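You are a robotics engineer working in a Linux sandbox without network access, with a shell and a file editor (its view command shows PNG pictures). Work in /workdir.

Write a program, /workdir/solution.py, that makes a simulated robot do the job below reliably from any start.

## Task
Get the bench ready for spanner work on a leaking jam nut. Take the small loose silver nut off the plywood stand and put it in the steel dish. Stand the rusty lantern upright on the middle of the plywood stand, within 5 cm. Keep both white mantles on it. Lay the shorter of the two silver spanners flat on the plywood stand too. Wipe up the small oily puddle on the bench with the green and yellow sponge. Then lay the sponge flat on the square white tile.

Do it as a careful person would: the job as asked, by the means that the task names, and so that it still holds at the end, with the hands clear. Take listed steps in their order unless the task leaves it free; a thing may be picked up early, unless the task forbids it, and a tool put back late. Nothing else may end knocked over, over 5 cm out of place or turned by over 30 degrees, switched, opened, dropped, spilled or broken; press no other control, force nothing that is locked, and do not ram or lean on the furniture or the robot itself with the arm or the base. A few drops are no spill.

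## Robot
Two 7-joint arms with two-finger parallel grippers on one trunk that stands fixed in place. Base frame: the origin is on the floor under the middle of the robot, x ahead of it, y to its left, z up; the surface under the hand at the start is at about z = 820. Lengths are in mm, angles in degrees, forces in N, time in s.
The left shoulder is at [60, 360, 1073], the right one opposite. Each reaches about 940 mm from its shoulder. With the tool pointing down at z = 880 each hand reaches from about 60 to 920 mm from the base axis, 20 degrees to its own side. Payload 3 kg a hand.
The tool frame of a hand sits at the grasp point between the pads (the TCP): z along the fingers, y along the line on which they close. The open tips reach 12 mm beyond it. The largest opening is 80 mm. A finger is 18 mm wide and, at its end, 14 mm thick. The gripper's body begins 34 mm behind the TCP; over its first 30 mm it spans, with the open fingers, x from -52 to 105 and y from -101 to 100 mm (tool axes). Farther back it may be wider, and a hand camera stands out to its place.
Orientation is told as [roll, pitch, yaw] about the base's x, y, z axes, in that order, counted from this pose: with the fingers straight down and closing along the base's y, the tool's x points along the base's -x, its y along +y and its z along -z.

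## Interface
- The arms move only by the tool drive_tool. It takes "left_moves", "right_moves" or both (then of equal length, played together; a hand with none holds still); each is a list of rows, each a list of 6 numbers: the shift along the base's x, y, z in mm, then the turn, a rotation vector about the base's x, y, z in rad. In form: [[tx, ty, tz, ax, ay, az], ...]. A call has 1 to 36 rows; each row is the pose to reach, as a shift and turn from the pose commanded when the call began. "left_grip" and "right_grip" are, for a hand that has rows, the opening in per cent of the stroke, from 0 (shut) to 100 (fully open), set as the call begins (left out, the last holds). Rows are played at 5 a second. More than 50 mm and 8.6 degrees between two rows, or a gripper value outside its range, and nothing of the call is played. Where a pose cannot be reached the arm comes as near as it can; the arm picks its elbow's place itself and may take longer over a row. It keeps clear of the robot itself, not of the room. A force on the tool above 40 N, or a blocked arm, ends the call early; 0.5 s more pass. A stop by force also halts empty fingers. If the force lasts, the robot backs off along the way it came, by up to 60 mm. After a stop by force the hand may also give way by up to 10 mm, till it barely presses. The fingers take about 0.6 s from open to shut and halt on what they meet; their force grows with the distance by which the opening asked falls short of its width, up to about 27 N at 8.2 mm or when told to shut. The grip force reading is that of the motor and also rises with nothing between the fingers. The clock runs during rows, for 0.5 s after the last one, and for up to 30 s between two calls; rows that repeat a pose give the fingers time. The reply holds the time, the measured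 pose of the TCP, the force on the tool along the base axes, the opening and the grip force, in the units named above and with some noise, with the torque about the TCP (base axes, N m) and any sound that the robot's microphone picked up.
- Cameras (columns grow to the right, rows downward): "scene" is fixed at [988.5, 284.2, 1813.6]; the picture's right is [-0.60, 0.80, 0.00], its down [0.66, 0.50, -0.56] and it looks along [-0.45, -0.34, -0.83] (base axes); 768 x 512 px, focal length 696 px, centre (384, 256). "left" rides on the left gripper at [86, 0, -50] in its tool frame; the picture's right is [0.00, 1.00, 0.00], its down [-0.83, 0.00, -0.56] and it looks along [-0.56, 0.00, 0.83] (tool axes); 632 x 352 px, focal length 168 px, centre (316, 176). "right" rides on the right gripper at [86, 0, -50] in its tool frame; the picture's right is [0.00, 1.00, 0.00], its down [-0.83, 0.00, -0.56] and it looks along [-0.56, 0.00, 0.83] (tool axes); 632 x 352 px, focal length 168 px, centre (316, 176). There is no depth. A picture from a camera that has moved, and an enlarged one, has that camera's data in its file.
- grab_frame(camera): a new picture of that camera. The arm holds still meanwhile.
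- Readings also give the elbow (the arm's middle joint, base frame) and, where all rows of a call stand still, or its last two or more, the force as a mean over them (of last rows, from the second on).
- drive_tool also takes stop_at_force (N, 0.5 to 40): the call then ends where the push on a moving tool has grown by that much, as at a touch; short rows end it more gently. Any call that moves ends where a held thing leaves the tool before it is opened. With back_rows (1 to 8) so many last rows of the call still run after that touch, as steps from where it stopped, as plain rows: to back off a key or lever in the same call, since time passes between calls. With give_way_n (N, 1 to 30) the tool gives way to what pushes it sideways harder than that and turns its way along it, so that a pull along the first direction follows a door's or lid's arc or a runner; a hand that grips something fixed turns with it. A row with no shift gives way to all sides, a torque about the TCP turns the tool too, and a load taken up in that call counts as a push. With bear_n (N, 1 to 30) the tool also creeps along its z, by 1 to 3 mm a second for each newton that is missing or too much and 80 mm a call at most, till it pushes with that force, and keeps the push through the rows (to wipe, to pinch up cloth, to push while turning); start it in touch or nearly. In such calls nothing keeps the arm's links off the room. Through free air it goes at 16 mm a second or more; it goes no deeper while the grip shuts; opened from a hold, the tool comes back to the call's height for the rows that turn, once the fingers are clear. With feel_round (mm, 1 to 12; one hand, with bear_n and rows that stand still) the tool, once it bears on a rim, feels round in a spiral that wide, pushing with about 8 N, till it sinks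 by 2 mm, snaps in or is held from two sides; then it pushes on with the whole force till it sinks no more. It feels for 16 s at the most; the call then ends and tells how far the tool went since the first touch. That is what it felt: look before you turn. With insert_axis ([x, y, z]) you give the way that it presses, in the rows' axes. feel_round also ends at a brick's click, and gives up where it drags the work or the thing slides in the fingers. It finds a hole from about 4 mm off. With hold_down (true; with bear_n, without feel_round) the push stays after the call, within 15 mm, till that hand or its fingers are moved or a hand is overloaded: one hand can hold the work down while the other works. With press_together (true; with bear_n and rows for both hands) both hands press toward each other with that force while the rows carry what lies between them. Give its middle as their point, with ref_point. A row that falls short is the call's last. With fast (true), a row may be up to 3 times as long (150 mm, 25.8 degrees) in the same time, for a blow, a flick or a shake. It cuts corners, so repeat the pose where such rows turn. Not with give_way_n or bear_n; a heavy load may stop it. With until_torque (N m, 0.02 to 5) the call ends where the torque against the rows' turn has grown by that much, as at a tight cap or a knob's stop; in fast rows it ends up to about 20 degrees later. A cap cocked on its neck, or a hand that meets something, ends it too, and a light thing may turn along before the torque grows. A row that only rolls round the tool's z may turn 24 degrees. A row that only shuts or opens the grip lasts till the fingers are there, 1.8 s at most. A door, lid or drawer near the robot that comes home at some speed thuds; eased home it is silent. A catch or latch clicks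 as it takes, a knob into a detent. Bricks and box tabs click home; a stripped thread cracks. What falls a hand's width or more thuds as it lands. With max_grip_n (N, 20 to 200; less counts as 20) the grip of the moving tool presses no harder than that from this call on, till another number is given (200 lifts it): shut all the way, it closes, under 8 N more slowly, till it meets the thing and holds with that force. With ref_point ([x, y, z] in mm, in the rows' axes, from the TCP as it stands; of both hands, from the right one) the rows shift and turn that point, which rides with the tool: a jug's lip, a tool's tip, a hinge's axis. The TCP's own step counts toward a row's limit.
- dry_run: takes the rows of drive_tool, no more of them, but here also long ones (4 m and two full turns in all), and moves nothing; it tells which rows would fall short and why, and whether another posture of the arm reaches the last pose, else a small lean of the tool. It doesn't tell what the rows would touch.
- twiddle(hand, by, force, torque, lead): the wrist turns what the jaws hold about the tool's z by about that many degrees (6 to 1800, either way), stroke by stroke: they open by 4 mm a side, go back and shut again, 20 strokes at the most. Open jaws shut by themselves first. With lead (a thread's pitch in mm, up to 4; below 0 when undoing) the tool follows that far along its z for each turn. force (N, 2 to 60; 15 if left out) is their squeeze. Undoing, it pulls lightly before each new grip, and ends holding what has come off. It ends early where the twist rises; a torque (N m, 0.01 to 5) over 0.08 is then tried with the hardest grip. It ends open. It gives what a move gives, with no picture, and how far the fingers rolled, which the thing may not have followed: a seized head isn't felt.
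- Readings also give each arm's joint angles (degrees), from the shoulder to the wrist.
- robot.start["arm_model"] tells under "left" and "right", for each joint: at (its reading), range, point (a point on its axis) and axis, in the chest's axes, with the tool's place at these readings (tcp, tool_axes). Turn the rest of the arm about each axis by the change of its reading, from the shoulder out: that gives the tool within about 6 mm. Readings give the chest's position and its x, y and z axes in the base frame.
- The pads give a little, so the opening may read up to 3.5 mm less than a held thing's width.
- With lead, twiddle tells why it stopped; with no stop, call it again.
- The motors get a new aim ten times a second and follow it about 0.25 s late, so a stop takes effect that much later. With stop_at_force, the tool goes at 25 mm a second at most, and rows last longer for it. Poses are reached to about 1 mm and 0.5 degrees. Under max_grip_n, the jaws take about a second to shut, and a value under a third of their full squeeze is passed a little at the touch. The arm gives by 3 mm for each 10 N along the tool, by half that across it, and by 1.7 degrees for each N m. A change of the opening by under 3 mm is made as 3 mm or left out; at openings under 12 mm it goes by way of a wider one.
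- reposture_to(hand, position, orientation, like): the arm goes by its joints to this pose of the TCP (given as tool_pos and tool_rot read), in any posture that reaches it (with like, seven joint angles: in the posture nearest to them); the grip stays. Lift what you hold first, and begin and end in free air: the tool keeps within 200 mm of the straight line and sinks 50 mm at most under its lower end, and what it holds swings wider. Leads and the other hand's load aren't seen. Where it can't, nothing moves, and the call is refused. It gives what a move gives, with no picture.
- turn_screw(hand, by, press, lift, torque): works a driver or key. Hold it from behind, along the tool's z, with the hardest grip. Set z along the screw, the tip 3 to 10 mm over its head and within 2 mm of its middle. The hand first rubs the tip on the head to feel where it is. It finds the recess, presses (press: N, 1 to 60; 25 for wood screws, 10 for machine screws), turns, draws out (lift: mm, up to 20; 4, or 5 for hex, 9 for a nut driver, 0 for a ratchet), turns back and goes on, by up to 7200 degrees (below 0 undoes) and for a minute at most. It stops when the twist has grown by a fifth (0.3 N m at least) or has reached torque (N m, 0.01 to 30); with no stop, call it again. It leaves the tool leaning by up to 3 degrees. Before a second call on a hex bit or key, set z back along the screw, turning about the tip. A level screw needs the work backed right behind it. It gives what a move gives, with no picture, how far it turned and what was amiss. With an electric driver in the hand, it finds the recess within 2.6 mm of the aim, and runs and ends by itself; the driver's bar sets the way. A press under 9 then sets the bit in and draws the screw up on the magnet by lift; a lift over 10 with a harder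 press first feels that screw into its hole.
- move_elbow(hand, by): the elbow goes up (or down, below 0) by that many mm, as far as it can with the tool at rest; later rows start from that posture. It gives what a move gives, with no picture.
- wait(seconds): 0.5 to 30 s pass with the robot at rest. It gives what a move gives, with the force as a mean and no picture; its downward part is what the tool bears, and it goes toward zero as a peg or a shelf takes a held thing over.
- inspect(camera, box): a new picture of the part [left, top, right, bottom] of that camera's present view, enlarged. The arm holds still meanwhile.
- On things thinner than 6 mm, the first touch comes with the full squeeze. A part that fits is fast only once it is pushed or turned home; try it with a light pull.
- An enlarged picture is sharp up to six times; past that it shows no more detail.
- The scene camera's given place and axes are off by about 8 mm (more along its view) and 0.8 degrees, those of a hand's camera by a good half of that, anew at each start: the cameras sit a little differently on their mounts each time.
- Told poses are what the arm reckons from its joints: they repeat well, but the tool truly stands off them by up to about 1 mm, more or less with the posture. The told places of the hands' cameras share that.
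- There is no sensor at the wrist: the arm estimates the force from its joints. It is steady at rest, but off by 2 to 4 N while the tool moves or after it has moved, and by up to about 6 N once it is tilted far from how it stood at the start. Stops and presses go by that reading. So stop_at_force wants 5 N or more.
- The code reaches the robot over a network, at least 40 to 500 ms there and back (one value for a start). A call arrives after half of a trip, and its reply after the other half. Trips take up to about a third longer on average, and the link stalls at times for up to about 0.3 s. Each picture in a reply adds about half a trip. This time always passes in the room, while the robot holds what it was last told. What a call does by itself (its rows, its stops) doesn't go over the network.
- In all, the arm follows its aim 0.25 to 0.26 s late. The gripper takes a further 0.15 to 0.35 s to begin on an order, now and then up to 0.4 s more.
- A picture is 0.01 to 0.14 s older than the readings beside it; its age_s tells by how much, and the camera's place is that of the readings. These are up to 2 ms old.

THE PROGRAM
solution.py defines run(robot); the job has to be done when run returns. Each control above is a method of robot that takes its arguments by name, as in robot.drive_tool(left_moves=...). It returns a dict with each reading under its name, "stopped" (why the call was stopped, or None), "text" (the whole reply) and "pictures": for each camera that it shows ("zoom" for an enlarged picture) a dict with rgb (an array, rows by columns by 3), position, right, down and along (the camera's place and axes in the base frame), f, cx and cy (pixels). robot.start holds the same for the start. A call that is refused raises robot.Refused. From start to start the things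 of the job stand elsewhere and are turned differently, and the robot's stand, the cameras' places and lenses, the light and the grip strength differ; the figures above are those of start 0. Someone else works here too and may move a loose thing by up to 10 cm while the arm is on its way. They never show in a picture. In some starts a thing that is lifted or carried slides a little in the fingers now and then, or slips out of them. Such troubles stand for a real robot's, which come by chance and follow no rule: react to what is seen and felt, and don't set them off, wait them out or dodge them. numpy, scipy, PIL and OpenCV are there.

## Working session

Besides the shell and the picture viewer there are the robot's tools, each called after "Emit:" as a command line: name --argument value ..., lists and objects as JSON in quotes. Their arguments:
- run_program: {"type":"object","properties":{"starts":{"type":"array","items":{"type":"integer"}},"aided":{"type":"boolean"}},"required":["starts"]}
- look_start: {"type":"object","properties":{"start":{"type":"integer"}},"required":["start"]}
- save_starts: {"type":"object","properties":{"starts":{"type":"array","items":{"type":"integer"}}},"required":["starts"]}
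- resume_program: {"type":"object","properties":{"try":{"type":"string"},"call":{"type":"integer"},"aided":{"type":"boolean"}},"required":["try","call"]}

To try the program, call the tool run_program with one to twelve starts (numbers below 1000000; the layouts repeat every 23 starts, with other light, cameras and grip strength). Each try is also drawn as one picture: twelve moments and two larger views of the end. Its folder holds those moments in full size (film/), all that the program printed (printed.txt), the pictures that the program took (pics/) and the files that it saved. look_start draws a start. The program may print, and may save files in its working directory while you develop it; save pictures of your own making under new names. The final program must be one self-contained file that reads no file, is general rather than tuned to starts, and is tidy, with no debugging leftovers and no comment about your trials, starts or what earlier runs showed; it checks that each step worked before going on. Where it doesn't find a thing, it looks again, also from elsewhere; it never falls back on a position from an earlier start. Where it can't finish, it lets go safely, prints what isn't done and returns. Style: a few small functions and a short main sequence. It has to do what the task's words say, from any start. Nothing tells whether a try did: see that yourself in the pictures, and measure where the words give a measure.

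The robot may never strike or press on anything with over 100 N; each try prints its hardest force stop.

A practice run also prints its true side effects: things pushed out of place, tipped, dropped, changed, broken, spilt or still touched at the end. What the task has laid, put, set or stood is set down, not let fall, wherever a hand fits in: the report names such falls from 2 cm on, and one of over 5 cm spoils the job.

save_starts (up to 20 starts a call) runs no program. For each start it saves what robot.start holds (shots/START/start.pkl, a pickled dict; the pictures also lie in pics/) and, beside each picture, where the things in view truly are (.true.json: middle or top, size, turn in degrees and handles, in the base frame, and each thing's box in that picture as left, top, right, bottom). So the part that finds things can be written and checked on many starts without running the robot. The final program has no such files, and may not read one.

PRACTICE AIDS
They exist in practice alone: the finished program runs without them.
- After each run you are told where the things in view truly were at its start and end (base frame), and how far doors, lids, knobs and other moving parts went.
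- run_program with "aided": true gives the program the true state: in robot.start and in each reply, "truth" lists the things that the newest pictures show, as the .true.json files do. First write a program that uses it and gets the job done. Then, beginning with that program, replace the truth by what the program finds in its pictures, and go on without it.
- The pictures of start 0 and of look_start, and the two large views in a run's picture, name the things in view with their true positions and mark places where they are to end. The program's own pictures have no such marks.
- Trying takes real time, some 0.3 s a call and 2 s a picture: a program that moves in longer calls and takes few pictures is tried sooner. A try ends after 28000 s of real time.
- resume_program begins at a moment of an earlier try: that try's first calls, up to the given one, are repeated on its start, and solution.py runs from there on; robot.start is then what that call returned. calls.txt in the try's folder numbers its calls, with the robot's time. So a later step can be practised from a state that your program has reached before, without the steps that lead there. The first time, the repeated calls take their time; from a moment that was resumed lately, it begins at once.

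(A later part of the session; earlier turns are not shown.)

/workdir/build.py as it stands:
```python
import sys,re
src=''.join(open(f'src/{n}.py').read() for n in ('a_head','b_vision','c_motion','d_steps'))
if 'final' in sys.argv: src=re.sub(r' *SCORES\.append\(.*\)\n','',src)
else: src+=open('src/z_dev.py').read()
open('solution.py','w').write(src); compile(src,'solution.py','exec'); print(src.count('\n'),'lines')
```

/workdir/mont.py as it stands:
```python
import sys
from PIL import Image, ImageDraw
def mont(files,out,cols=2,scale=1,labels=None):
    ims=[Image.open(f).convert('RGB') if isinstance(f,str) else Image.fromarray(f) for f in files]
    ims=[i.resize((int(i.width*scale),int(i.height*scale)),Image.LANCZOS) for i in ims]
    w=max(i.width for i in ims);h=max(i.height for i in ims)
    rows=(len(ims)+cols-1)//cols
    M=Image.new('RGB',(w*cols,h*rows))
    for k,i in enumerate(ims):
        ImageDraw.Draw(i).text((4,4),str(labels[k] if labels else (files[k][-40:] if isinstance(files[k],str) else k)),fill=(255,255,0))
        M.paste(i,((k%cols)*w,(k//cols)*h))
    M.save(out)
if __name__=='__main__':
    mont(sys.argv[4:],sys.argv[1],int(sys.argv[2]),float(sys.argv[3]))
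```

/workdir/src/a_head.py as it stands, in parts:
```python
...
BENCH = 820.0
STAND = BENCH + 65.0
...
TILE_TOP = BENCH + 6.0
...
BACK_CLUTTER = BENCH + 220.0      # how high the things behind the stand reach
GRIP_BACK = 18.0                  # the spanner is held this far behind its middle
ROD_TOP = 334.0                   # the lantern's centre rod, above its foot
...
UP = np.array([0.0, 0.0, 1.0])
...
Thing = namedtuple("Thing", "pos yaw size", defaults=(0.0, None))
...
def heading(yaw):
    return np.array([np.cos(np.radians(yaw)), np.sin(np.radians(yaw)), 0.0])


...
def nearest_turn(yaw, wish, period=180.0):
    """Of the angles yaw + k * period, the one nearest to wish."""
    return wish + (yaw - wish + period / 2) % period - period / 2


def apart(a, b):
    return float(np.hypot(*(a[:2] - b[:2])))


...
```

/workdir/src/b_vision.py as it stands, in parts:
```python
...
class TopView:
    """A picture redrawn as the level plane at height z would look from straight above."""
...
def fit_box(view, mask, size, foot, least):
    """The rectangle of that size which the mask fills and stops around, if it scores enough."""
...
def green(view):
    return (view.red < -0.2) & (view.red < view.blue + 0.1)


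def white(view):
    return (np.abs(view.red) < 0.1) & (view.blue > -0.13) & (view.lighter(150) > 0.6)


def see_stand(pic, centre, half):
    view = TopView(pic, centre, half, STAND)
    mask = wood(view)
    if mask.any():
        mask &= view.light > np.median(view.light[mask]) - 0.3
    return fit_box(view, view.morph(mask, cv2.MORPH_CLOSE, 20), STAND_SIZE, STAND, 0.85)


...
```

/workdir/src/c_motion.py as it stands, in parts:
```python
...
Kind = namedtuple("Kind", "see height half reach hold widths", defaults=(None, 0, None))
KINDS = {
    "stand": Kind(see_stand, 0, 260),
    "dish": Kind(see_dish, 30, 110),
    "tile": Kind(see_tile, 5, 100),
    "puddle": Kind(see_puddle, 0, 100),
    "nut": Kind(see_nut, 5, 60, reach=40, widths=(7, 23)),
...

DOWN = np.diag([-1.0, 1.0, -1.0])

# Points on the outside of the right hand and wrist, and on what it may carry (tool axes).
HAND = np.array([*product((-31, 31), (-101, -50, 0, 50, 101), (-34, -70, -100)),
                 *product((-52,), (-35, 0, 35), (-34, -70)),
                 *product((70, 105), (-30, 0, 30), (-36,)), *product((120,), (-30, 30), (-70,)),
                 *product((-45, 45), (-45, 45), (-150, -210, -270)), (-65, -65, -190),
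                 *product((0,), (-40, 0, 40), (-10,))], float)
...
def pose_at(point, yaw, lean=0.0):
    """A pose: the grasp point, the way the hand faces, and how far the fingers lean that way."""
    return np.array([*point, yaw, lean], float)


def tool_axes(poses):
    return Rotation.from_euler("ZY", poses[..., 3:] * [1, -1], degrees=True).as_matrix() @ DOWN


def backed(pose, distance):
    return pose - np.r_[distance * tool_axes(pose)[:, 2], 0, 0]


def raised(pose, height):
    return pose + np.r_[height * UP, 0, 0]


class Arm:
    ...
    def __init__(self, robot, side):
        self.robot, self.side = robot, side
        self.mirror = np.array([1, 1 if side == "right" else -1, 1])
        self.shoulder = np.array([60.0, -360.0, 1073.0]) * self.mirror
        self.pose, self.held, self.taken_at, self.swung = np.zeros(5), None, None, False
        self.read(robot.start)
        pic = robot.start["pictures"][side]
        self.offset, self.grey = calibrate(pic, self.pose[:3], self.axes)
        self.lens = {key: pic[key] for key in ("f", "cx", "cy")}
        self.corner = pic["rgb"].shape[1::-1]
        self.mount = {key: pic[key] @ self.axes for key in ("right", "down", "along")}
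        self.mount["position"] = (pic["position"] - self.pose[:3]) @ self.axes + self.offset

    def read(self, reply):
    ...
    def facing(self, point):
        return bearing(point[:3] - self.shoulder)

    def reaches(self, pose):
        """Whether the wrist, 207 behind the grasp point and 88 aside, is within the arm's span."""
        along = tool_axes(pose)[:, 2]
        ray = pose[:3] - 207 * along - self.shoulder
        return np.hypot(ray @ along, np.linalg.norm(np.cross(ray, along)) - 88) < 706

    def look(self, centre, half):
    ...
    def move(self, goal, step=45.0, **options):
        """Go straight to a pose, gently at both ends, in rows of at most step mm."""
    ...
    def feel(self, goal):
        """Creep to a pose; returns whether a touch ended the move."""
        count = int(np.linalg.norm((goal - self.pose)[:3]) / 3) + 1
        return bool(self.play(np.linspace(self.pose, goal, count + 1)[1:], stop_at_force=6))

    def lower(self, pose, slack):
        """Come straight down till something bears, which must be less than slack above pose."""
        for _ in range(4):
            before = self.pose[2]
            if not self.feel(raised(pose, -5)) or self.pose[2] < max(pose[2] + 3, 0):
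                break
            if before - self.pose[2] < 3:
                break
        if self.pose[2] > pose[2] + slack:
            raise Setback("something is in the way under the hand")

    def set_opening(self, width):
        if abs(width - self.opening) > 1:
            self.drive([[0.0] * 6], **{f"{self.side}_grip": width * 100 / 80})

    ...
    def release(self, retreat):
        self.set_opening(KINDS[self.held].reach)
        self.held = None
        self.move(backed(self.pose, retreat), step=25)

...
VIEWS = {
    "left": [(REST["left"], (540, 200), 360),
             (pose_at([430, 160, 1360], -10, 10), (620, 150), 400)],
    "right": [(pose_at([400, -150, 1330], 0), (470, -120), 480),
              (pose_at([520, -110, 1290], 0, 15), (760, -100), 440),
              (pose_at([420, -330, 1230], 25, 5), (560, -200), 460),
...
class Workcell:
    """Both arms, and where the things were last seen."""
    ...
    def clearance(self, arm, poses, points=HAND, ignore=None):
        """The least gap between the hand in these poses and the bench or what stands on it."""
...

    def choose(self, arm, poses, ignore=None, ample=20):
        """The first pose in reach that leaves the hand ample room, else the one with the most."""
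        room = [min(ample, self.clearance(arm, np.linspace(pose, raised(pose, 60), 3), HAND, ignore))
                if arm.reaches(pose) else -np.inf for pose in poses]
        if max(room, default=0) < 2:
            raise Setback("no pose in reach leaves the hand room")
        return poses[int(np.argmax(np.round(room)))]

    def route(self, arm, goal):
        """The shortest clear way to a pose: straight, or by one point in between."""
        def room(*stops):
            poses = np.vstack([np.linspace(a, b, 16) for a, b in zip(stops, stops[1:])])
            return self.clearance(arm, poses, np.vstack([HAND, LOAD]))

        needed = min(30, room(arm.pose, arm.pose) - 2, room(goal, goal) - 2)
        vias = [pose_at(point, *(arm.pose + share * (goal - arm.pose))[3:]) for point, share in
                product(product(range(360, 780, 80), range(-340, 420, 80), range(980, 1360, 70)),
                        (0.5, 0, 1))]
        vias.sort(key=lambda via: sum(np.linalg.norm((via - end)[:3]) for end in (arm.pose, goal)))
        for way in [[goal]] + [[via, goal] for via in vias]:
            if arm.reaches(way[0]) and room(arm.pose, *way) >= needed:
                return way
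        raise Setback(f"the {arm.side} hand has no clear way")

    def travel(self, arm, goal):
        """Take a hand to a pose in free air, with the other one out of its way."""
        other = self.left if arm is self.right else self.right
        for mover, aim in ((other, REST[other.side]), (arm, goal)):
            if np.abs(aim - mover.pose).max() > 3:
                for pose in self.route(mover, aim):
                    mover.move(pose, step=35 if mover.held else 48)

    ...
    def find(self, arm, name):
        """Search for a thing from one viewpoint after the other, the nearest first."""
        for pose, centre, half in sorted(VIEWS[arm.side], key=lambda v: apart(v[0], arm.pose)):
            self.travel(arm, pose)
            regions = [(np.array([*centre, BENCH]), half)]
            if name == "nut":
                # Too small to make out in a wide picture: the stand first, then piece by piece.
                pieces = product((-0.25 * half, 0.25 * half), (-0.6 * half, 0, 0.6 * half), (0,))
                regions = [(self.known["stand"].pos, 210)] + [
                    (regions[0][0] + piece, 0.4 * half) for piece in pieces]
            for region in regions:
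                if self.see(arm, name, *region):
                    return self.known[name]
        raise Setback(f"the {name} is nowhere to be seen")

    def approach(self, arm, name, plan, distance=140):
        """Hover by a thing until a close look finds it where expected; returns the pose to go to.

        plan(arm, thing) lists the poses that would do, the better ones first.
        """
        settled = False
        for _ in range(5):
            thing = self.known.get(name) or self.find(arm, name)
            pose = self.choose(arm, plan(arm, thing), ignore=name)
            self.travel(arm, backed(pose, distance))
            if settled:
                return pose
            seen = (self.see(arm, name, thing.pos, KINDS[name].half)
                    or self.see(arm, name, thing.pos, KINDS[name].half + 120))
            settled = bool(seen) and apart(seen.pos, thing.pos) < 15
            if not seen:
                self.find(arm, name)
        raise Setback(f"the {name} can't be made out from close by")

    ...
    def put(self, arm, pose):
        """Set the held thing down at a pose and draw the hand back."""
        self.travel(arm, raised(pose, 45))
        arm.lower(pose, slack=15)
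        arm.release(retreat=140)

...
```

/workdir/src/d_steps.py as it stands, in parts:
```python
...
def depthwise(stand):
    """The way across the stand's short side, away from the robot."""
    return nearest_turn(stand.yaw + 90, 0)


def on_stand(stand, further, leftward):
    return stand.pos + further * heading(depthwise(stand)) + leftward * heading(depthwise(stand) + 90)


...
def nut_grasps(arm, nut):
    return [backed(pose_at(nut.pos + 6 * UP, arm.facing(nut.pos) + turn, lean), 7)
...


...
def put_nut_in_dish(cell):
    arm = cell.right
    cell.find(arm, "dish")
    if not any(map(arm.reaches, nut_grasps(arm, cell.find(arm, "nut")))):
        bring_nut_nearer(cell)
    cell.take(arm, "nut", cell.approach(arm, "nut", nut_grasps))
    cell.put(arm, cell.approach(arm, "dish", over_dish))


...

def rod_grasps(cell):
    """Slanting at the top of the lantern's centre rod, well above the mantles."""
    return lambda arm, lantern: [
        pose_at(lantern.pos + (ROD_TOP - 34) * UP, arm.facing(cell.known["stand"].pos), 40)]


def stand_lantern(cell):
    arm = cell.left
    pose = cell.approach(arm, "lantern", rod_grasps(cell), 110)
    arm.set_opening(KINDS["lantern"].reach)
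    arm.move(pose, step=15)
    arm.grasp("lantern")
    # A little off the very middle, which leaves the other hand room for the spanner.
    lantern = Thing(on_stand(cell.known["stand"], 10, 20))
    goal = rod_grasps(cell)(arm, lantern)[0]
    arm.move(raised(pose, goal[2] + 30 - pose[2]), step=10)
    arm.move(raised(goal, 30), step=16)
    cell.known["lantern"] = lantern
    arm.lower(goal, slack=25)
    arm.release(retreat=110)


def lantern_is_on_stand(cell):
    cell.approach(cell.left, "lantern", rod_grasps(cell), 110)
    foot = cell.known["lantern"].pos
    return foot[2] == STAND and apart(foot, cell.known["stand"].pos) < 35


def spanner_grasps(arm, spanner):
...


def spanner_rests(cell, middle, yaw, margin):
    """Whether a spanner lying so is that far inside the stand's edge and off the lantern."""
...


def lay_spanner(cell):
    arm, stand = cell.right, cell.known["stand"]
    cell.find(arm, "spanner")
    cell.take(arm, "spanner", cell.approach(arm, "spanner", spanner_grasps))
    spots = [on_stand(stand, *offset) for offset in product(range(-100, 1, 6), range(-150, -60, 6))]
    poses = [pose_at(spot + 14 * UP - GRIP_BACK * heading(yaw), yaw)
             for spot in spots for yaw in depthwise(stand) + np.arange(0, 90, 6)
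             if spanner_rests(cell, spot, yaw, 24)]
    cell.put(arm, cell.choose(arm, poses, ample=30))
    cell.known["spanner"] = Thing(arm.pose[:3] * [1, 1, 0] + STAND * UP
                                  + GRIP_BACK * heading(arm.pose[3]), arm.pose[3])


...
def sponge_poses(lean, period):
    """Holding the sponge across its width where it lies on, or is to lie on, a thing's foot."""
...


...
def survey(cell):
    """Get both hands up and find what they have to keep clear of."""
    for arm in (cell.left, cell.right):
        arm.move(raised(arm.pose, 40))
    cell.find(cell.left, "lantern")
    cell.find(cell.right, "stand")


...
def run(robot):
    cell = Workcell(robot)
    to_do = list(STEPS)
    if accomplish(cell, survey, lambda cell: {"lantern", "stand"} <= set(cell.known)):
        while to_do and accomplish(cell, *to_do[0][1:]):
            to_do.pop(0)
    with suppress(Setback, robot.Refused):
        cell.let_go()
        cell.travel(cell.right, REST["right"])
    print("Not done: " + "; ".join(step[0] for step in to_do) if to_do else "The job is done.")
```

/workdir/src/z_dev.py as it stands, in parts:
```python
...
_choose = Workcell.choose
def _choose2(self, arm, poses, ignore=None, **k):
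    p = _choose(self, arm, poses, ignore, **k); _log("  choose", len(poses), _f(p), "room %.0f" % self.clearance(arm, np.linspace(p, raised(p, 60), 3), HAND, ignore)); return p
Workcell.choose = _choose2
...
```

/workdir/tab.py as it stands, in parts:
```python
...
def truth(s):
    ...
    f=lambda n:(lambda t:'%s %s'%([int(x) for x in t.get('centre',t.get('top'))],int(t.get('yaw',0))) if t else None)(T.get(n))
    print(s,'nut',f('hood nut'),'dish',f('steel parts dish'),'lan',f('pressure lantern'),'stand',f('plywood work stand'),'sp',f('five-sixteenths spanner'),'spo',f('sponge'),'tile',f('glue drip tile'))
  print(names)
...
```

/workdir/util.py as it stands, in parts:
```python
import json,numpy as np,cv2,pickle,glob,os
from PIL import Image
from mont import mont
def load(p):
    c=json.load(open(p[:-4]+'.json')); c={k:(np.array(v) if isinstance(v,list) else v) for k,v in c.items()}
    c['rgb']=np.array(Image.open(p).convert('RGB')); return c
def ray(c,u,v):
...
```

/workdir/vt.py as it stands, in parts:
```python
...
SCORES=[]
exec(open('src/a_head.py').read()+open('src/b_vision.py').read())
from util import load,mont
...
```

```bash
cd /workdir && head -75 runs/007_start100/log.txt | cut -c1-190
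```

```text
   2.2 l n2  [625.2 243.8 1261.2 0.0 0.1] op 80.0 gf 0.0 F [-0.2 0.2 -0.8] el [163.8 340.0 1381.9]  
   3.4 r n2  [548.0 -224.4 1267.6 0.0 0.1] op 80.0 gf 0.0 F [0.7 1.3 1.3] el [89.9 -346.9 1397.9]  
   5.8 r n7  [400.5 -329.9 1299.5 0.0 0.2] op 80.0 gf 0.1 F [-0.1 0.1 1.5] el [-57.1 -375.1 1377.0]  
   8.4 l n8  [430.2 160.0 1359.7 -9.9 9.9] op 80.0 gf 0.1 F [1.7 0.9 -0.1] el [-9.0 358.1 1391.8]  
   8.4   look 0 left [620.0 150.0 1063.0] 400
   8.4    see_lantern [502.0 251.0 820.0] yaw 0.0 [] [0.67] 0.3s
  12.0 l n10  [329.9 420.1 1300.2 -9.9 11.8] op 80.0 gf 0.0 F [1.2 0.3 2.2] el [-153.0 403.0 1317.0]  
  14.1 r n6  [419.6 -329.8 1230.6 24.9 4.7] op 80.0 gf 0.0 F [-0.3 0.8 1.6] el [-67.9 -397.0 1371.2]  
  14.1   look 1 right [560.0 -200.0 820.0] 460
  14.1    see_stand None [0.59] 0.5s
  17.3 r n7  [400.8 -149.8 1329.2 0.2 0.1] op 80.0 gf 0.1 F [-0.5 -0.3 3.2] el [-5.0 -352.9 1392.9]  
  17.3   look 2 right [470.0 -120.0 820.0] 480
  17.3    see_stand [749.3 30.7 885.0] yaw 96.0 [340.0 260.0] [0.88] 0.5s
  17.3   look 3 right [470.0 -120.0 850.0] 480
  17.3    see_dish [428.0 -298.0 820.0] yaw 0.0 [] [0.7] 0.3s
  17.3   look 4 right [749.3 30.7 890.0] 210
  17.3    see_nut [712.4 77.4 885.0] yaw 0.0 [] [0.58] 0.1s
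  17.3   choose 21 [712.4 77.4 898.0 33.8 0.0] room 23
  23.6 r n15  [679.6 59.6 1050.8 16.7 -0.1] op 80.0 gf 0.0 F [-1.3 1.1 -0.5] el [298.1 -231.9 1256.0]  
  25.2 r n4  [711.8 77.3 1037.2 34.0 0.2] op 80.0 gf 0.1 F [-0.7 0.5 0.8] el [323.0 -197.2 1177.9]  
  25.2   look 5 right [712.4 77.4 890.0] 60
  25.2    see_nut [708.7 76.7 885.0] yaw 0.0 [] [0.71] 0.0s
  25.2   choose 21 [708.7 76.7 898.0 33.9 0.0] room 23
  27.1 r n2  [681.0 59.5 1050.5 33.9 0.0] op 80.0 gf 0.1 F [0.8 1.5 2.3] el [300.0 -235.1 1255.0]  
  28.5 r n2  [708.3 77.4 1037.2 33.9 -0.1] op 80.0 gf 0.0 F [-0.7 -0.2 1.0] el [322.1 -200.1 1185.1]  
  29.9 r n1 {'right_grip': 50.0} [708.4 77.3 1038.0 33.9 -0.1] op 40.0 gf 0.0 F [-1.1 -0.2 1.7] el [322.1 -200.1 1185.1]  
  32.2 r n7  [708.8 76.4 937.7 33.9 0.1] op 40.0 gf 0.1 F [-0.3 2.7 3.1] el [326.9 -212.1 1189.1]  
  36.3 r n15 {'stop_at_force': 6} [708.5 77.0 898.1 33.9 0.0] op 40.0 gf 0.2 F [-0.2 1.5 2.0] el [332.0 -210.9 1175.9] stopped in row 15 (right hand): the force on the tool changed by as muc
  37.3 r n1  [708.4 77.1 898.9 33.9 -0.1] op 40.0 gf 0.0 F [-0.3 0.8 1.2] el [332.0 -210.9 1175.9]  
  38.8 r n1 {'right_grip': 0.0} [708.4 77.1 898.8 34.4 0.0] op 15.7 gf 27.6 F [-0.6 1.2 1.5] el [332.0 -210.9 1175.9]  
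  41.1 r n7  [708.5 76.6 958.7 34.4 0.1] op 15.7 gf 27.6 F [-0.1 1.1 1.4] el [325.0 -212.0 1194.0]  
  41.1   choose 3 [428.0 -298.0 848.0 9.6 0.0] room 38
  46.3 r n22  [428.2 -298.2 988.0 9.5 0.0] op 15.6 gf 27.8 F [-0.9 1.5 1.5] el [5.0 -346.8 1395.0]  
  46.3   look 6 right [428.0 -298.0 850.0] 110
  46.3    see_dish [429.8 -298.6 820.0] yaw 0.0 [] [0.71] 0.2s
  46.3   choose 3 [429.8 -298.6 848.0 9.4 0.0] room 38
  48.9 r n5  [429.8 -298.5 893.9 9.5 0.1] op 15.6 gf 28.0 F [-1.6 1.4 2.6] el [88.1 -345.0 1398.0]  
  53.1 r n17 {'stop_at_force': 6} [429.9 -298.0 847.4 9.4 0.1] op 15.7 gf 28.4 F [-1.7 0.6 2.0] el [139.9 -346.0 1389.1] stopped in row 17 (right hand): the force on the tool changed by as m
  54.5 r n1 {'right_grip': 50.0} [429.9 -298.0 847.4 9.4 0.1] op 39.7 gf 0.0 F [-1.5 0.6 2.2] el [139.9 -346.0 1389.1]  
  57.1 r n9  [429.2 -298.5 986.9 9.5 0.1] op 39.7 gf 0.1 F [-0.5 1.4 2.2] el [6.0 -346.8 1395.1]  
  57.1    put_nut_in_dish None [0.7  0.58 0.71 0.71] 97.7s
  57.1   choose 3 [429.8 -298.6 848.0 9.4 0.0] room 38
  57.1   look 7 right [429.8 -298.6 850.0] 110
  57.1    see_dish [430.1 -298.3 820.0] yaw 0.0 [] [0.71] 0.2s
  57.1   choose 3 [430.1 -298.3 848.0 9.5 0.0] room 38
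  57.1   look 8 right [430.1 -298.3 834.0] 70
  57.1    nut_is_in_dish True [0.71 0.52] 4.5s
  57.1   choose 1 [502.0 251.0 1120.0 -25.5 40.0] room 195
  61.6 r n11  [400.1 -329.9 1300.3 -0.3 -0.2] op 39.7 gf 0.0 F [0.1 1.2 1.9] el [-56.9 -347.0 1378.1]  
  64.1 l n8  [438.2 280.4 1204.0 -25.4 39.9] op 80.0 gf 0.0 F [1.1 0.5 1.4] el [-130.1 443.8 1325.1]  
  64.1   look 9 left [502.0 251.0 1063.0] 100
  64.1    see_lantern [501.2 250.4 820.0] yaw 0.0 [] [0.73] 0.2s
  64.1   choose 1 [501.2 250.4 1120.0 -25.5 40.0] room 195
  66.2 l n1 {'left_grip': 75.0} [438.2 280.7 1204.1 -25.4 39.9] op 60.0 gf 0.0 F [1.1 0.6 1.4] el [-130.1 443.8 1325.1]  
  69.4 l n12  [500.8 250.5 1120.3 -25.4 39.9] op 60.0 gf 0.1 F [0.8 1.7 2.2] el [-32.2 424.0 1380.0]  
  71.2 l n1 {'left_grip': 0.0} [500.9 251.0 1120.2 -25.7 39.9] op 4.7 gf 27.7 F [-1.1 -1.4 1.3] el [-31.1 425.0 1379.9]  
  75.0 l n15  [501.8 250.4 1214.7 -25.7 40.3] op 4.7 gf 28.8 F [0.9 -0.1 -8.5] el [-60.0 427.0 1368.9]  
  82.2 l n32  [757.2 51.4 1215.3 -25.2 40.1] op 4.7 gf 28.1 F [0.0 0.6 -5.6] el [214.1 285.9 1352.0]  
  85.7 l n12 {'stop_at_force': 6} [756.6 51.2 1185.1 -25.7 39.9] op 4.7 gf 28.5 F [0.8 -0.1 -3.6] el [217.1 285.0 1349.0] stopped in row 12 (left hand): the force on the tool changed by as m
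  87.6 l n1 {'left_grip': 75.0} [757.1 51.5 1184.9 -25.7 40.0] op 60.4 gf 0.2 F [1.9 1.2 0.5] el [217.1 285.0 1349.0]  
  89.8 l n7  [693.6 82.5 1269.5 -25.7 40.1] op 60.4 gf 0.1 F [1.6 1.1 1.3] el [150.0 320.0 1383.9]  
  89.8    stand_lantern None [0.73] 94.4s
  89.8   choose 1 [757.2 51.6 1185.0 -25.5 40.0] room 160
  89.8   look 10 left [757.2 51.6 1128.0] 100
  89.8    see_lantern [757.2 51.6 885.0] yaw 0.0 [] [0.17 0.65] 0.4s
  89.8   choose 1 [757.2 51.6 1185.0 -25.5 40.0] room 160
  89.8    lantern_is_on_stand True [0.17 0.65] 2.6s
  95.1 l n17  [329.4 420.2 1299.9 -10.1 11.9] op 60.4 gf 0.0 F [2.0 0.0 1.8] el [-152.0 425.0 1313.0]  
  97.2 r n6  [419.7 -330.2 1230.0 24.8 4.9] op 39.7 gf 0.1 F [-1.0 1.0 2.1] el [-71.0 -368.9 1372.0]  
  97.2   look 11 right [560.0 -200.0 823.0] 460
  97.2    see_spanner [362.0 -106.0 820.0] yaw 91.0 [130.0 8.0] [0.91] 1.1s
  97.2   choose 1 [362.3 -124.0 833.0 91.0 0.0] room 7
 102.6 r n15  [362.3 -123.7 973.1 91.2 0.1] op 39.7 gf 0.0 F [-1.3 0.0 2.0] el [24.8 -365.3 1397.9]  
 102.6   look 12 right [362.0 -106.0 823.0] 100
 102.6    see_spanner [360.7 -105.8 820.0] yaw 89.0 [130.0 8.0] [0.86] 0.6s
```

View /workdir/runs/007_start100/film.png

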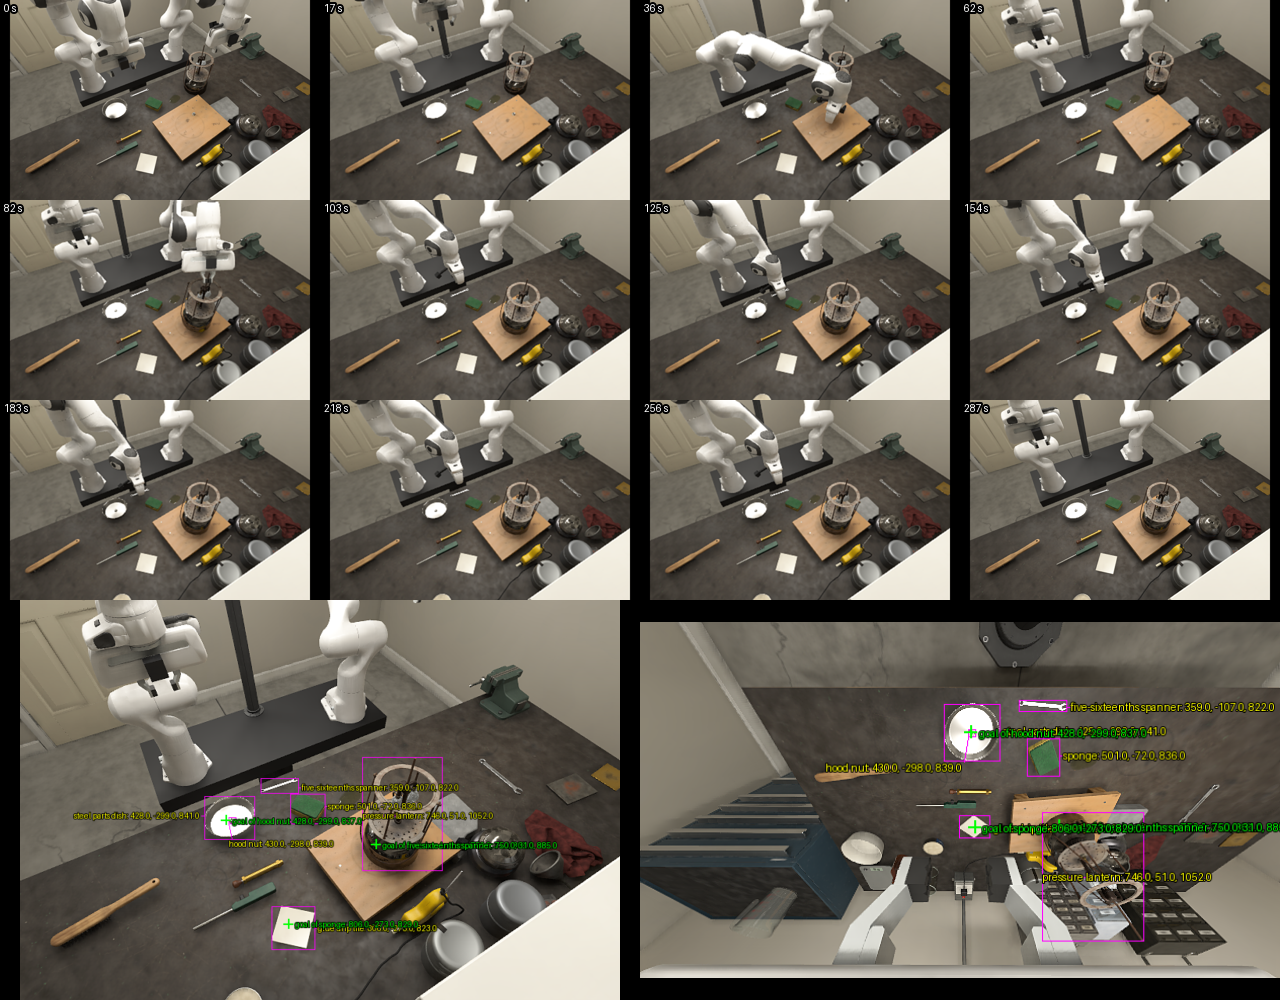

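```bash
cd /workdir && cat > off.py <<'E'
import re,pickle,numpy as np
SCORES=[]
exec(''.join(open(f'src/{n}.py').read() for n in ('a_head','b_vision','c_motion','d_steps')))
class Rb: start=pickle.load(open('shots/0/start.pkl','rb'))
def mk(): return Workcell(Rb)
E
cat > t6.py <<'E'
from off import *
cell=mk(); arm=cell.right
stand=Thing(np.array([750,31,885.]),96,(340,260)); cell.known['stand']=stand
for off in ((10,20),(15,25),(20,25),(0,0),(20,15)):
  cell.known['lantern']=Thing(on_stand(stand,*off))
  for back in (0,18,30):
    best=[]
    for a,b in product(range(-100,30,4),range(-150,-60,4)):
        spot=on_stand(stand,a,b)
        for yaw in range(-30,110,4):
            if spanner_rests(cell,spot,yaw+6,22):
                p=pose_at(spot+14*UP-back*heading(yaw+6),yaw+6)
                best.append((round(cell.clearance(arm,np.linspace(p,raised(p,60),3)),1),a,b,yaw))
    best.sort(reverse=True); print(off,back,len(best),best[:3])
E
python t6.py
```

```text
(10, 20) 0 3848 [(np.float64(-4.6), -48, -114, 30), (np.float64(-6.3), -44, -114, 30), (np.float64(-6.3), -48, -118, 26)]
(10, 20) 18 3848 [(np.float64(11.7), -48, -118, 26), (np.float64(10.2), -48, -114, 30), (np.float64(9.5), -48, -114, 26)]
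(10, 20) 30 3848 [(np.float64(22.7), -48, -118, 26), (np.float64(20.5), -48, -114, 30), (np.float64(20.0), -44, -118, 26)]
(15, 25) 0 4309 [(np.float64(2.0), -48, -114, 30), (np.float64(0.4), -44, -114, 30), (np.float64(0.3), -48, -118, 26)]
(15, 25) 18 4309 [(np.float64(18.3), -48, -118, 26), (np.float64(16.9), -48, -114, 30), (np.float64(16.8), -52, -110, 34)]
(15, 25) 30 4309 [(np.float64(24.0), -44, -114, 30), (np.float64(24.0), -44, -114, 26), (np.float64(24.0), -44, -118, 26)]
(20, 25) 0 4361 [(np.float64(4.8), -48, -118, 26), (np.float64(4.1), -48, -114, 30), (np.float64(3.2), -48, -114, 26)]
(20, 25) 18 4361 [(np.float64(22.1), -48, -118, 26), (np.float64(19.6), -52, -110, 34), (np.float64(19.5), -48, -114, 30)]
(20, 25) 30 4361 [(np.float64(24.0), -36, -118, 26), (np.float64(24.0), -40, -110, 34), (np.float64(24.0), -40, -114, 30)]
(0, 0) 0 2177 [(np.float64(-32.3), -44, -122, 22), (np.float64(-36.1), -40, -122, 22), (np.float64(-37.1), 4, -142, 2)]
(0, 0) 18 2177 [(np.float64(-14.4), -44, -122, 22), (np.float64(-18.2), -40, -122, 22), (np.float64(-20.0), -44, -126, 18)]
(0, 0) 30 2177 [(np.float64(-2.4), -44, -122, 22), (np.float64(-6.2), -40, -122, 22), (np.float64(-8.0), -44, -126, 18)]
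(20, 15) 0 3553 [(np.float64(-1.2), -48, -118, 26), (np.float64(-3.3), -44, -118, 26), (np.float64(-4.8), -48, -114, 26)]
(20, 15) 18 3553 [(np.float64(13.5), -48, -118, 26), (np.float64(11.4), -44, -118, 26), (np.float64(10.1), -48, -114, 26)]
(20, 15) 30 3553 [(np.float64(23.7), -48, -118, 26), (np.float64(21.7), -44, -122, 22), (np.float64(21.5), -44, -118, 26)]
```

```bash
cd /workdir && python - <<'E'
def sub(f,*pairs):
    s=open(f).read()
    for a,b in pairs:
        assert s.count(a)==1,(a,s.count(a)); s=s.replace(a,b)
    open(f,'w').write(s)
open('edit.py','w').write('''def sub(f,*pairs):
    f='/workdir/src/'+f+'.py'; s=open(f).read()
    for a,b in pairs:
        assert s.count(a)==1,(a,s.count(a)); s=s.replace(a,b)
    open(f,'w').write(s)
''')
sub('src/a_head.py',("GRIP_BACK = 18.0","GRIP_BACK = 28.0"))
sub('src/b_vision.py',("STAND_SIZE, STAND, 0.85)","STAND_SIZE, STAND, 0.9)"))
sub('src/c_motion.py',
('''    def reaches(self, pose):
        """Whether the wrist, 207 behind the grasp point and 88 aside, is within the arm's span."""
        along = tool_axes(pose)[:, 2]
        ray = pose[:3] - 207 * along - self.shoulder
        return np.hypot(ray @ along, np.linalg.norm(np.cross(ray, along)) - 88) < 706
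''','''    def reaches(self, pose, hover=HOVER):
        """Whether the arm spans a pose and its hover; the wrist is 207 behind and 88 aside."""
        along, ray = tool_axes(pose)[:, 2], pose[:3] - self.shoulder
        ahead = np.abs(ray @ along - 207 - np.array([0, hover])).max()
        return np.hypot(ahead, np.linalg.norm(np.cross(ray, along)) - 88) < 706
'''),
("DOWN = np.diag([-1.0, 1.0, -1.0])\n","DOWN = np.diag([-1.0, 1.0, -1.0])\nHOVER = 140.0                     # how far the hand stands back from a thing to look at it\n"),
("if not self.feel(raised(pose, -5)) or self.pose[2] < max(pose[2] + 3, 0):\n                break\n            if before - self.pose[2] < 3:\n                break",
 "if not self.feel(raised(pose, -5)) or not pose[2] + 3 < self.pose[2] < before - 3:\n                break"),
("def choose(self, arm, poses, ignore=None, ample=20):","def choose(self, arm, poses, ignore=None, hover=HOVER):"),
("room = [min(ample, self","room = [min(22, self"),
("if arm.reaches(pose) else -np.inf","if arm.reaches(pose, hover) else -np.inf"),
("if arm.reaches(way[0]) and room","if (way[0] is goal or arm.reaches(way[0], 0)) and room"),
('''        """Search for a thing from one viewpoint after the other, the nearest first."""
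        for pose, centre, half in sorted(VIEWS[arm.side], key=lambda v: apart(v[0], arm.pose)):''',
'''        """Search for a thing from one viewpoint after the other, the present one first."""
        for pose, centre, half in sorted(arm.views, key=lambda view: apart(view[0], arm.pose) > 10):'''),
("def approach(self, arm, name, plan, distance=140):","def approach(self, arm, name, plan, hover=HOVER):"),
("ignore=name)\n            self.travel(arm, backed(pose, distance))","name, hover)\n            self.travel(arm, backed(pose, hover))"),
("            if not seen:\n                self.find(arm, name)","            if not seen:\n                arm.views.append(arm.views.pop(0))\n                self.find(arm, name)"),
("arm.release(retreat=140)","arm.release(retreat=HOVER)"),
("        self.read(robot.start)\n","        self.views = list(VIEWS[side])\n        self.read(robot.start)\n"),
("(pose_at([400, -150, 1330], 0), (470, -120), 480)","(pose_at([400, -150, 1330], 0), (450, -130), 450)"),
)
sub('src/d_steps.py',
('    cell.find(arm, "dish")\n',''),
('    cell.find(cell.right, "stand")','    cell.find(cell.right, "dish")\n    cell.find(cell.right, "stand")'),
('{"lantern", "stand"} <= set(cell.known)','"stand" in cell.known'),
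('''    # A little off the very middle, which leaves the other hand room for the spanner.
    lantern = Thing(on_stand(cell.known["stand"], 10, 20))''','''    lantern = Thing(lantern_spot(cell))'''),
('''def rod_grasps(cell):''','''def lantern_spot(cell):
    """Just off the stand's very middle, which leaves the other hand room for the spanner."""
    return on_stand(cell.known["stand"], 13, 21)


def rod_grasps(cell):'''),
('apart(foot, cell.known["stand"].pos) < 35','apart(foot, lantern_spot(cell)) < 10'),
('product(range(-100, 1, 6), range(-150, -60, 6))','product(range(-70, 0, 4), range(-130, -90, 4))'),
('np.arange(0, 90, 6)','np.arange(10, 50, 4)'),
('spanner_rests(cell, spot, yaw, 24)','spanner_rests(cell, spot, yaw, 21)'),
('poses, ample=30)','poses)'),
)
sub('src/z_dev.py',("def _choose2(self, arm, poses, ignore=None, **k):","def _choose2(self, arm, poses, ignore=None, *k):"),("ignore, **k);","ignore, *k);"))
E
cat > t6.py <<'E'
from off import *
from tab import truth
# plan every layout offline
for s in range(23):
    T=truth(s); T.update({k:v for k,v in truth(s+23 if s<17 else s).items() if k not in T}); cell=mk(); R,L=cell.right,cell.left
    def th(n,z,**k): t=T[n]; return Thing(np.array([*t.get('centre',t.get('top'))[:2],z],float),t.get('yaw',0),**k)
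    K=cell.known; K['stand']=th('plywood work stand',885,size=(340,260)); K['dish']=th('steel parts dish',820); K['lantern']=th('pressure lantern',820); K['lantern'].pos[0]+=10
    nut=th('hood nut',885); out=[]
    def ch(tag,arm,poses,*a):
        try: p=cell.choose(arm,poses,*a)
        except Setback: out.append(tag+' FAIL'); return
        out.append('%s y%+.0f l%.0f r%.0f'%(tag,p[3]-arm.facing(p),p[4],cell.clearance(arm,np.linspace(p,raised(p,60),3),HAND,a[0] if a else None))); return p
    arm=R if any(map(R.reaches,nut_grasps(R,nut))) else L
    ch('nut'+arm.side[0],arm,nut_grasps(arm,nut))
    if arm is L: ch('again',R,nut_grasps(R,Thing(on_stand(K['stand'],-50,-40))))
    K['lantern']=Thing(lantern_spot(cell)); ch('lan',L,rod_grasps(cell)(L,K['lantern']),'lantern',110)
    ch('sp',R,spanner_grasps(R,th('five-sixteenths spanner',820)))
    stand=K['stand']; spots=[on_stand(stand,*o) for o in product(range(-70,0,4),range(-130,-90,4))]
    ch('put',R,[pose_at(spot+14*UP-GRIP_BACK*heading(yaw),yaw) for spot in spots for yaw in depthwise(stand)+np.arange(10,50,4) if spanner_rests(cell,spot,yaw,21)])
    tile=th('glue drip tile',820); lean=next((l for l in (0,8) if any(R.reaches(p,220) for p in sponge_poses(l,90)(R,tile))),16)
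    ch('tile',R,sponge_poses(lean,90)(R,tile),'tile',220)
    print(s,' | '.join(out))
E
python t6.py
```

```text
0 nutr y+0 l20 r10 | lan y-2 l40 r158 | sp y-86 l0 r23 | put y+8 l0 r22 | tile y-0 l0 r32
1 nutl y+0 l0 r23 | again y+0 l0 r23 | lan y-2 l40 r158 | sp y-36 l0 r23 | put y+8 l0 r22 | tile y-8 l8 r32
2 nutr y+0 l20 r10 | lan y-2 l40 r158 | sp FAIL | put y+8 l0 r22 | tile y-25 l0 r32
3 nutr y+0 l0 r23 | lan y-2 l40 r157 | sp y-87 l0 r23 | put y+14 l0 r22 | tile y-10 l0 r32
4 nutr y+0 l0 r23 | lan y-2 l40 r152 | sp y+61 l0 r23 | put y+18 l0 r22 | tile y-32 l0 r32
5 nutr y+0 l10 r23 | lan y-2 l40 r159 | sp y-82 l0 r23 | put y+10 l0 r22 | tile y-33 l0 r32
6 nutr y+0 l20 r10 | lan y-2 l40 r157 | sp y-18 l0 r23 | put y+14 l0 r22 | tile y+7 l8 r32
7 nutr y+0 l0 r23 | lan y-2 l40 r155 | sp y-96 l0 r23 | put y+12 l0 r22 | tile y+90 l0 r32
8 nutr y-0 l10 r23 | lan y-2 l40 r157 | sp y+53 l0 r7 | put y+14 l0 r22 | tile y+42 l0 r32
9 nutr y-0 l20 r10 | lan y-2 l40 r158 | sp y+18 l0 r23 | put y+15 l0 r22 | tile y+28 l8 r32
10 nutr y+0 l20 r10 | lan y-2 l40 r158 | sp y+57 l0 r23 | put y+8 l0 r22 | tile y+2 l0 r32
11 nutl y+0 l20 r10 | again y+0 l10 r23 | lan y-2 l40 r160 | sp y-30 l0 r23 | put y+12 l0 r22 | tile y-41 l8 r32
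12 nutr y+0 l10 r23 | lan y-2 l40 r155 | sp y-47 l0 r23 | put y+19 l0 r22 | tile y+14 l8 r32
13 nutl y+0 l0 r23 | again y+0 l0 r23 | lan y-2 l40 r157 | sp y-119 l0 r23 | put y+14 l0 r22 | tile y+1 l8 r19
14 nutr y+0 l0 r23 | lan y-2 l40 r159 | sp y+70 l0 r23 | put y+10 l0 r22 | tile y-7 l8 r32
15 nutr y+0 l0 r23 | lan y-2 l40 r157 | sp y+2 l0 r23 | put y+14 l0 r22 | tile y+76 l0 r32
16 nutl y+0 l10 r23 | again y+0 l10 r23 | lan y-2 l40 r160 | sp y+25 l0 r23 | put y+12 l0 r22 | tile y-26 l16 r28
17 nutr y+0 l20 r10 | lan y-2 l40 r151 | sp y-31 l0 r23 | put y+16 l0 r22 | tile y+11 l0 r32
18 nutr y+0 l0 r23 | lan y-2 l40 r155 | sp y-112 l0 r16 | put y+12 l0 r22 | tile y-42 l0 r32
19 nutl y+0 l0 r23 | again y+0 l0 r23 | lan y-2 l40 r159 | sp y-58 l0 r23 | put y+10 l0 r22 | tile y+34 l8 r31
20 nutr y+0 l20 r10 | lan y-2 l40 r157 | sp y-27 l0 r5 | put y+14 l0 r22 | tile y+5 l8 r4
21 nutr y+0 l10 r23 | lan y-2 l40 r155 | sp y-122 l0 r23 | put y+12 l0 r22 | tile y+45 l0 r18
22 nutr y+0 l20 r10 | lan y-2 l40 r151 | sp y-35 l0 r23 | put y+16 l0 r22 | tile y+77 l0 r32
```

```bash
cd /workdir && python - <<'E'
from edit import sub
sub('b_vision',("return fit_box(view, white(view), (90, 90), BENCH, 0.85)","return fit_box(view, white(view), (90, 90), TILE_TOP, 0.85)"),("view = TopView(pic, centre, half, BENCH + 5)\n    return fit_box(view, white","view = TopView(pic, centre, half, TILE_TOP)\n    return fit_box(view, white"))
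sub('c_motion',("def choose(self, arm, poses, ignore=None, hover=HOVER):","def choose(self, arm, poses, ignore=None, hover=HOVER, ample=15):"),("min(22, self","min(ample, self"),
('"tile": Kind(see_tile, 5, 100)','"tile": Kind(see_tile, 0, 100)'),
('''        arm.set_opening(KINDS[name].reach)
        arm.move(raised(pose, 40), step=25)''','''        aside = abs((self.known[name].pos - pose[:3]) @ heading(pose[3] + 90))
        arm.set_opening(min(80, KINDS[name].reach + 2 * aside))
        arm.move(raised(pose, 40), step=25)'''))
sub('d_steps',('''def yaws(arm, thing, period):
    """The ways a hand can face along a thing, the most comfortable first."""
    facing = arm.facing(thing.pos)
    turns = (nearest_turn(thing.yaw, facing, period) - facing + period * k for k in (-1, 0, 1))
    return [facing + turn for turn in sorted(turns, key=abs) if -125 < turn < 190]
''','''def along(arm, thing, height, asides, lean=0, back=0, period=180):
    """Poses that face along a thing, the most central and comfortable first."""
    facing = arm.facing(thing.pos)
    yaws = nearest_turn(thing.yaw, facing, period) + period * np.arange(-3, 4)
    yaws = sorted((yaw for yaw in yaws if -125 < yaw - facing < 190), key=lambda y: abs(y - facing))
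    return [pose_at(thing.pos + height * UP - back * heading(yaw) + aside * heading(yaw + 90),
                    yaw, lean) for aside in asides for yaw in yaws]
'''),
('''    return [pose_at(spanner.pos + 13 * UP - GRIP_BACK * heading(yaw), yaw)
            for yaw in yaws(arm, spanner, 180)]''','''    return along(arm, spanner, 13, (0, 10, -10, 20, -20, 30, -30), back=GRIP_BACK)'''),
('''def sponge_poses(lean, period):
    """Holding the sponge across its width where it lies on, or is to lie on, a thing's foot."""
    return lambda arm, thing: [pose_at(thing.pos + 22 * UP, yaw, lean)
                               for yaw in yaws(arm, thing, period)]
''','''def sponge_grasps(lean):
    return lambda arm, sponge: along(arm, sponge, 22, (0, 6, -6), lean)


def over_tile(lean):
    """Square with the tile if there is room for that, else at any angle."""
    return lambda arm, tile: (along(arm, tile, 22, (0, 10, -10), lean, period=90)
                              + along(arm, tile, 22, (0, 10, -10), lean, period=22.5))
'''),
('''    lean = next((lean for lean in (0, 8) if any(map(arm.reaches, sponge_poses(lean, 90)(arm, tile)))),
                16)''','''    lean = next((lean for lean in (0, 8) if arm.reaches(over_tile(lean)(arm, tile)[0], 220)), 16)'''),
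("sponge_poses(lean, 180)","sponge_grasps(lean)"),
('''    pose = cell.approach(arm, "tile", sponge_poses(arm.taken_at[4], 90), 220)
    cell.put(arm, raised(pose, TILE_TOP - BENCH))''','''    cell.put(arm, cell.approach(arm, "tile", over_tile(arm.taken_at[4]), 220))'''),
("apart(sponge.pos, tile.pos) < 15","apart(sponge.pos, tile.pos) < 20"),
("cell.choose(arm, poses)","cell.choose(arm, poses, ample=24)"))
sub('z_dev',("def _choose2(self, arm, poses, ignore=None, *k):","def _choose2(self, arm, poses, ignore=None, *k, **kk):"),("ignore, *k);","ignore, *k, **kk);"))
E
cat > t7.py <<'E'
from off import *
from tab import truth
from util import load
import json
Y={}
for s in range(23):
    best=(0,None)
    for ss in (s,s+23):
        if ss>39: continue
        p=np.array(truth(s)['sponge']['centre'],float); c=load(f'shots/{ss}/pics/000_scene.png')
        g=np.log(np.median(c['rgb'].reshape(-1,3),0)+4.); c.update(grey=g-g[1]-[.09,0,-.08],axes=np.eye(3)*[-1,1,-1],opening=80)
        TopView.behind_hand=lambda self,pic:np.zeros(self.seen.shape,bool)
        v=TopView(c,p,100,852); SCORES.clear(); r=fit_box(v,green(v),(90,60),820,0)
        if SCORES[0]>best[0]: best=(SCORES[0],r.yaw)
    Y[s]=float(best[1]); print(s,np.round(best,2),end='; ')
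json.dump(Y,open('spyaw.json','w'))
E
python t7.py
python - <<'E'
s=open('/workdir/t6.py').read()
a=s.index("    tile=th(")
s=s[:a].replace("if spanner_rests(cell,spot,yaw,21)])","if spanner_rests(cell,spot,yaw,21)],None,140,24)").replace("'%s y%+.0f l%.0f r%.0f'%(tag,","'%s#%d y%+.0f l%.0f r%.0f'%(tag,[q is p for q in poses].index(True),")+'''    import json
    tile=th('glue drip tile',826); lean=next((l for l in (0,8) if R.reaches(over_tile(l)(R,tile)[0],220)),16)
    ch('spo',R,sponge_grasps(lean)(R,th('sponge',820)._replace(yaw=json.load(open('spyaw.json'))[str(s)])))
    ch('tile',R,over_tile(lean)(R,tile),'tile',220)
    print(s,' | '.join(o for o in out if o[:2] in ('sp','ti')))
'''
open('/workdir/t6.py','w').write(s)
E
python t6.py
```

```text
0 [0.99 1.  ]; 1 [ 0.99 87.  ]; 2 [ 0.99 -3.  ]; 3 [ 0.97 86.  ]; 4 [0.98 6.  ]; 5 [ 0.99 26.  ]; 6 [  1. 162.]; 7 [  0.96 107.  ]; 8 [ 0.99 33.  ]; 9 [  0.98 144.  ]; 10 [ 0.99 15.  ]; 11 [ 0.91 11.  ]; 12 [  0.99 168.  ]; 13 [ 0.99 93.  ]; 14 [ 0.99 68.  ]; 15 [  1. 136.]; 16 [  0.99 107.  ]; 17 [ 0.93 43.  ]; 18 [  0.88 157.  ]; 19 [  0.98 169.  ]; 20 [ 0.99 68.  ]; 21 [ 0.96 89.  ]; 22 [  0.97 129.  ]; 0 sp#0 y-86 l0 r23 | spo#0 y-61 l0 r32 | tile#0 y-0 l0 r38
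1 sp#0 y-36 l0 r23 | spo#0 y+22 l8 r32 | tile#0 y-8 l8 r38
2 sp#3 y+49 l0 r11 | spo#0 y-54 l0 r32 | tile#0 y-25 l0 r38
3 sp#0 y-87 l0 r23 | spo#0 y+38 l0 r32 | tile#0 y-10 l0 r38
4 sp#0 y+61 l0 r23 | spo#0 y-43 l0 r32 | tile#0 y-32 l0 r38
5 sp#0 y-82 l0 r23 | spo#0 y-29 l0 r32 | tile#0 y-33 l0 r38
6 sp#0 y-18 l0 r23 | spo#0 y-68 l8 r32 | tile#0 y+7 l8 r35
7 sp#1 y-96 l0 r23 | spo#0 y+48 l0 r32 | tile#2 y+90 l0 r38
8 sp#5 y+50 l0 r16 | spo#0 y-0 l0 r32 | tile#0 y+42 l0 r38
9 sp#0 y+18 l0 r23 | spo#0 y-84 l8 r32 | tile#0 y+28 l8 r38
10 sp#0 y+57 l0 r23 | spo#0 y-42 l8 r32 | tile#0 y+2 l8 r38
11 sp#0 y-30 l0 r23 | spo#0 y-41 l8 r32 | tile#0 y-41 l8 r38
12 sp#0 y-47 l0 r23 | spo#0 y-60 l8 r32 | tile#0 y+14 l8 r38
13 sp#1 y-119 l0 r23 | spo#0 y+57 l8 r25 | tile#0 y+1 l8 r19
14 sp#0 y+70 l0 r23 | spo#0 y+10 l8 r32 | tile#0 y-7 l8 r36
15 sp#0 y+2 l0 r23 | spo#0 y+84 l0 r32 | tile#0 y-14 l0 r15
16 sp#0 y+25 l0 r23 | spo#0 y+55 l16 r28 | tile#0 y-26 l16 r34
17 sp#0 y-31 l0 r23 | spo#0 y-7 l0 r32 | tile#0 y+11 l0 r38
18 sp#1 y-112 l0 r16 | spo#0 y-80 l0 r32 | tile#0 y-42 l0 r38
19 sp#0 y-58 l0 r23 | spo#0 y-48 l8 r32 | tile#0 y+34 l8 r31
20 sp#0 y-27 l0 r5 | spo#0 y+27 l8 r32 | tile#16 y+50 l8 r26
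21 sp#1 y-122 l0 r23 | spo#0 y+49 l0 r32 | tile#0 y+45 l0 r18
22 sp#0 y-35 l0 r23 | spo#0 y+76 l0 r32 | tile#0 y-13 l0 r16
```

```bash
cd /workdir && python build.py
```

```text
864 lines
```

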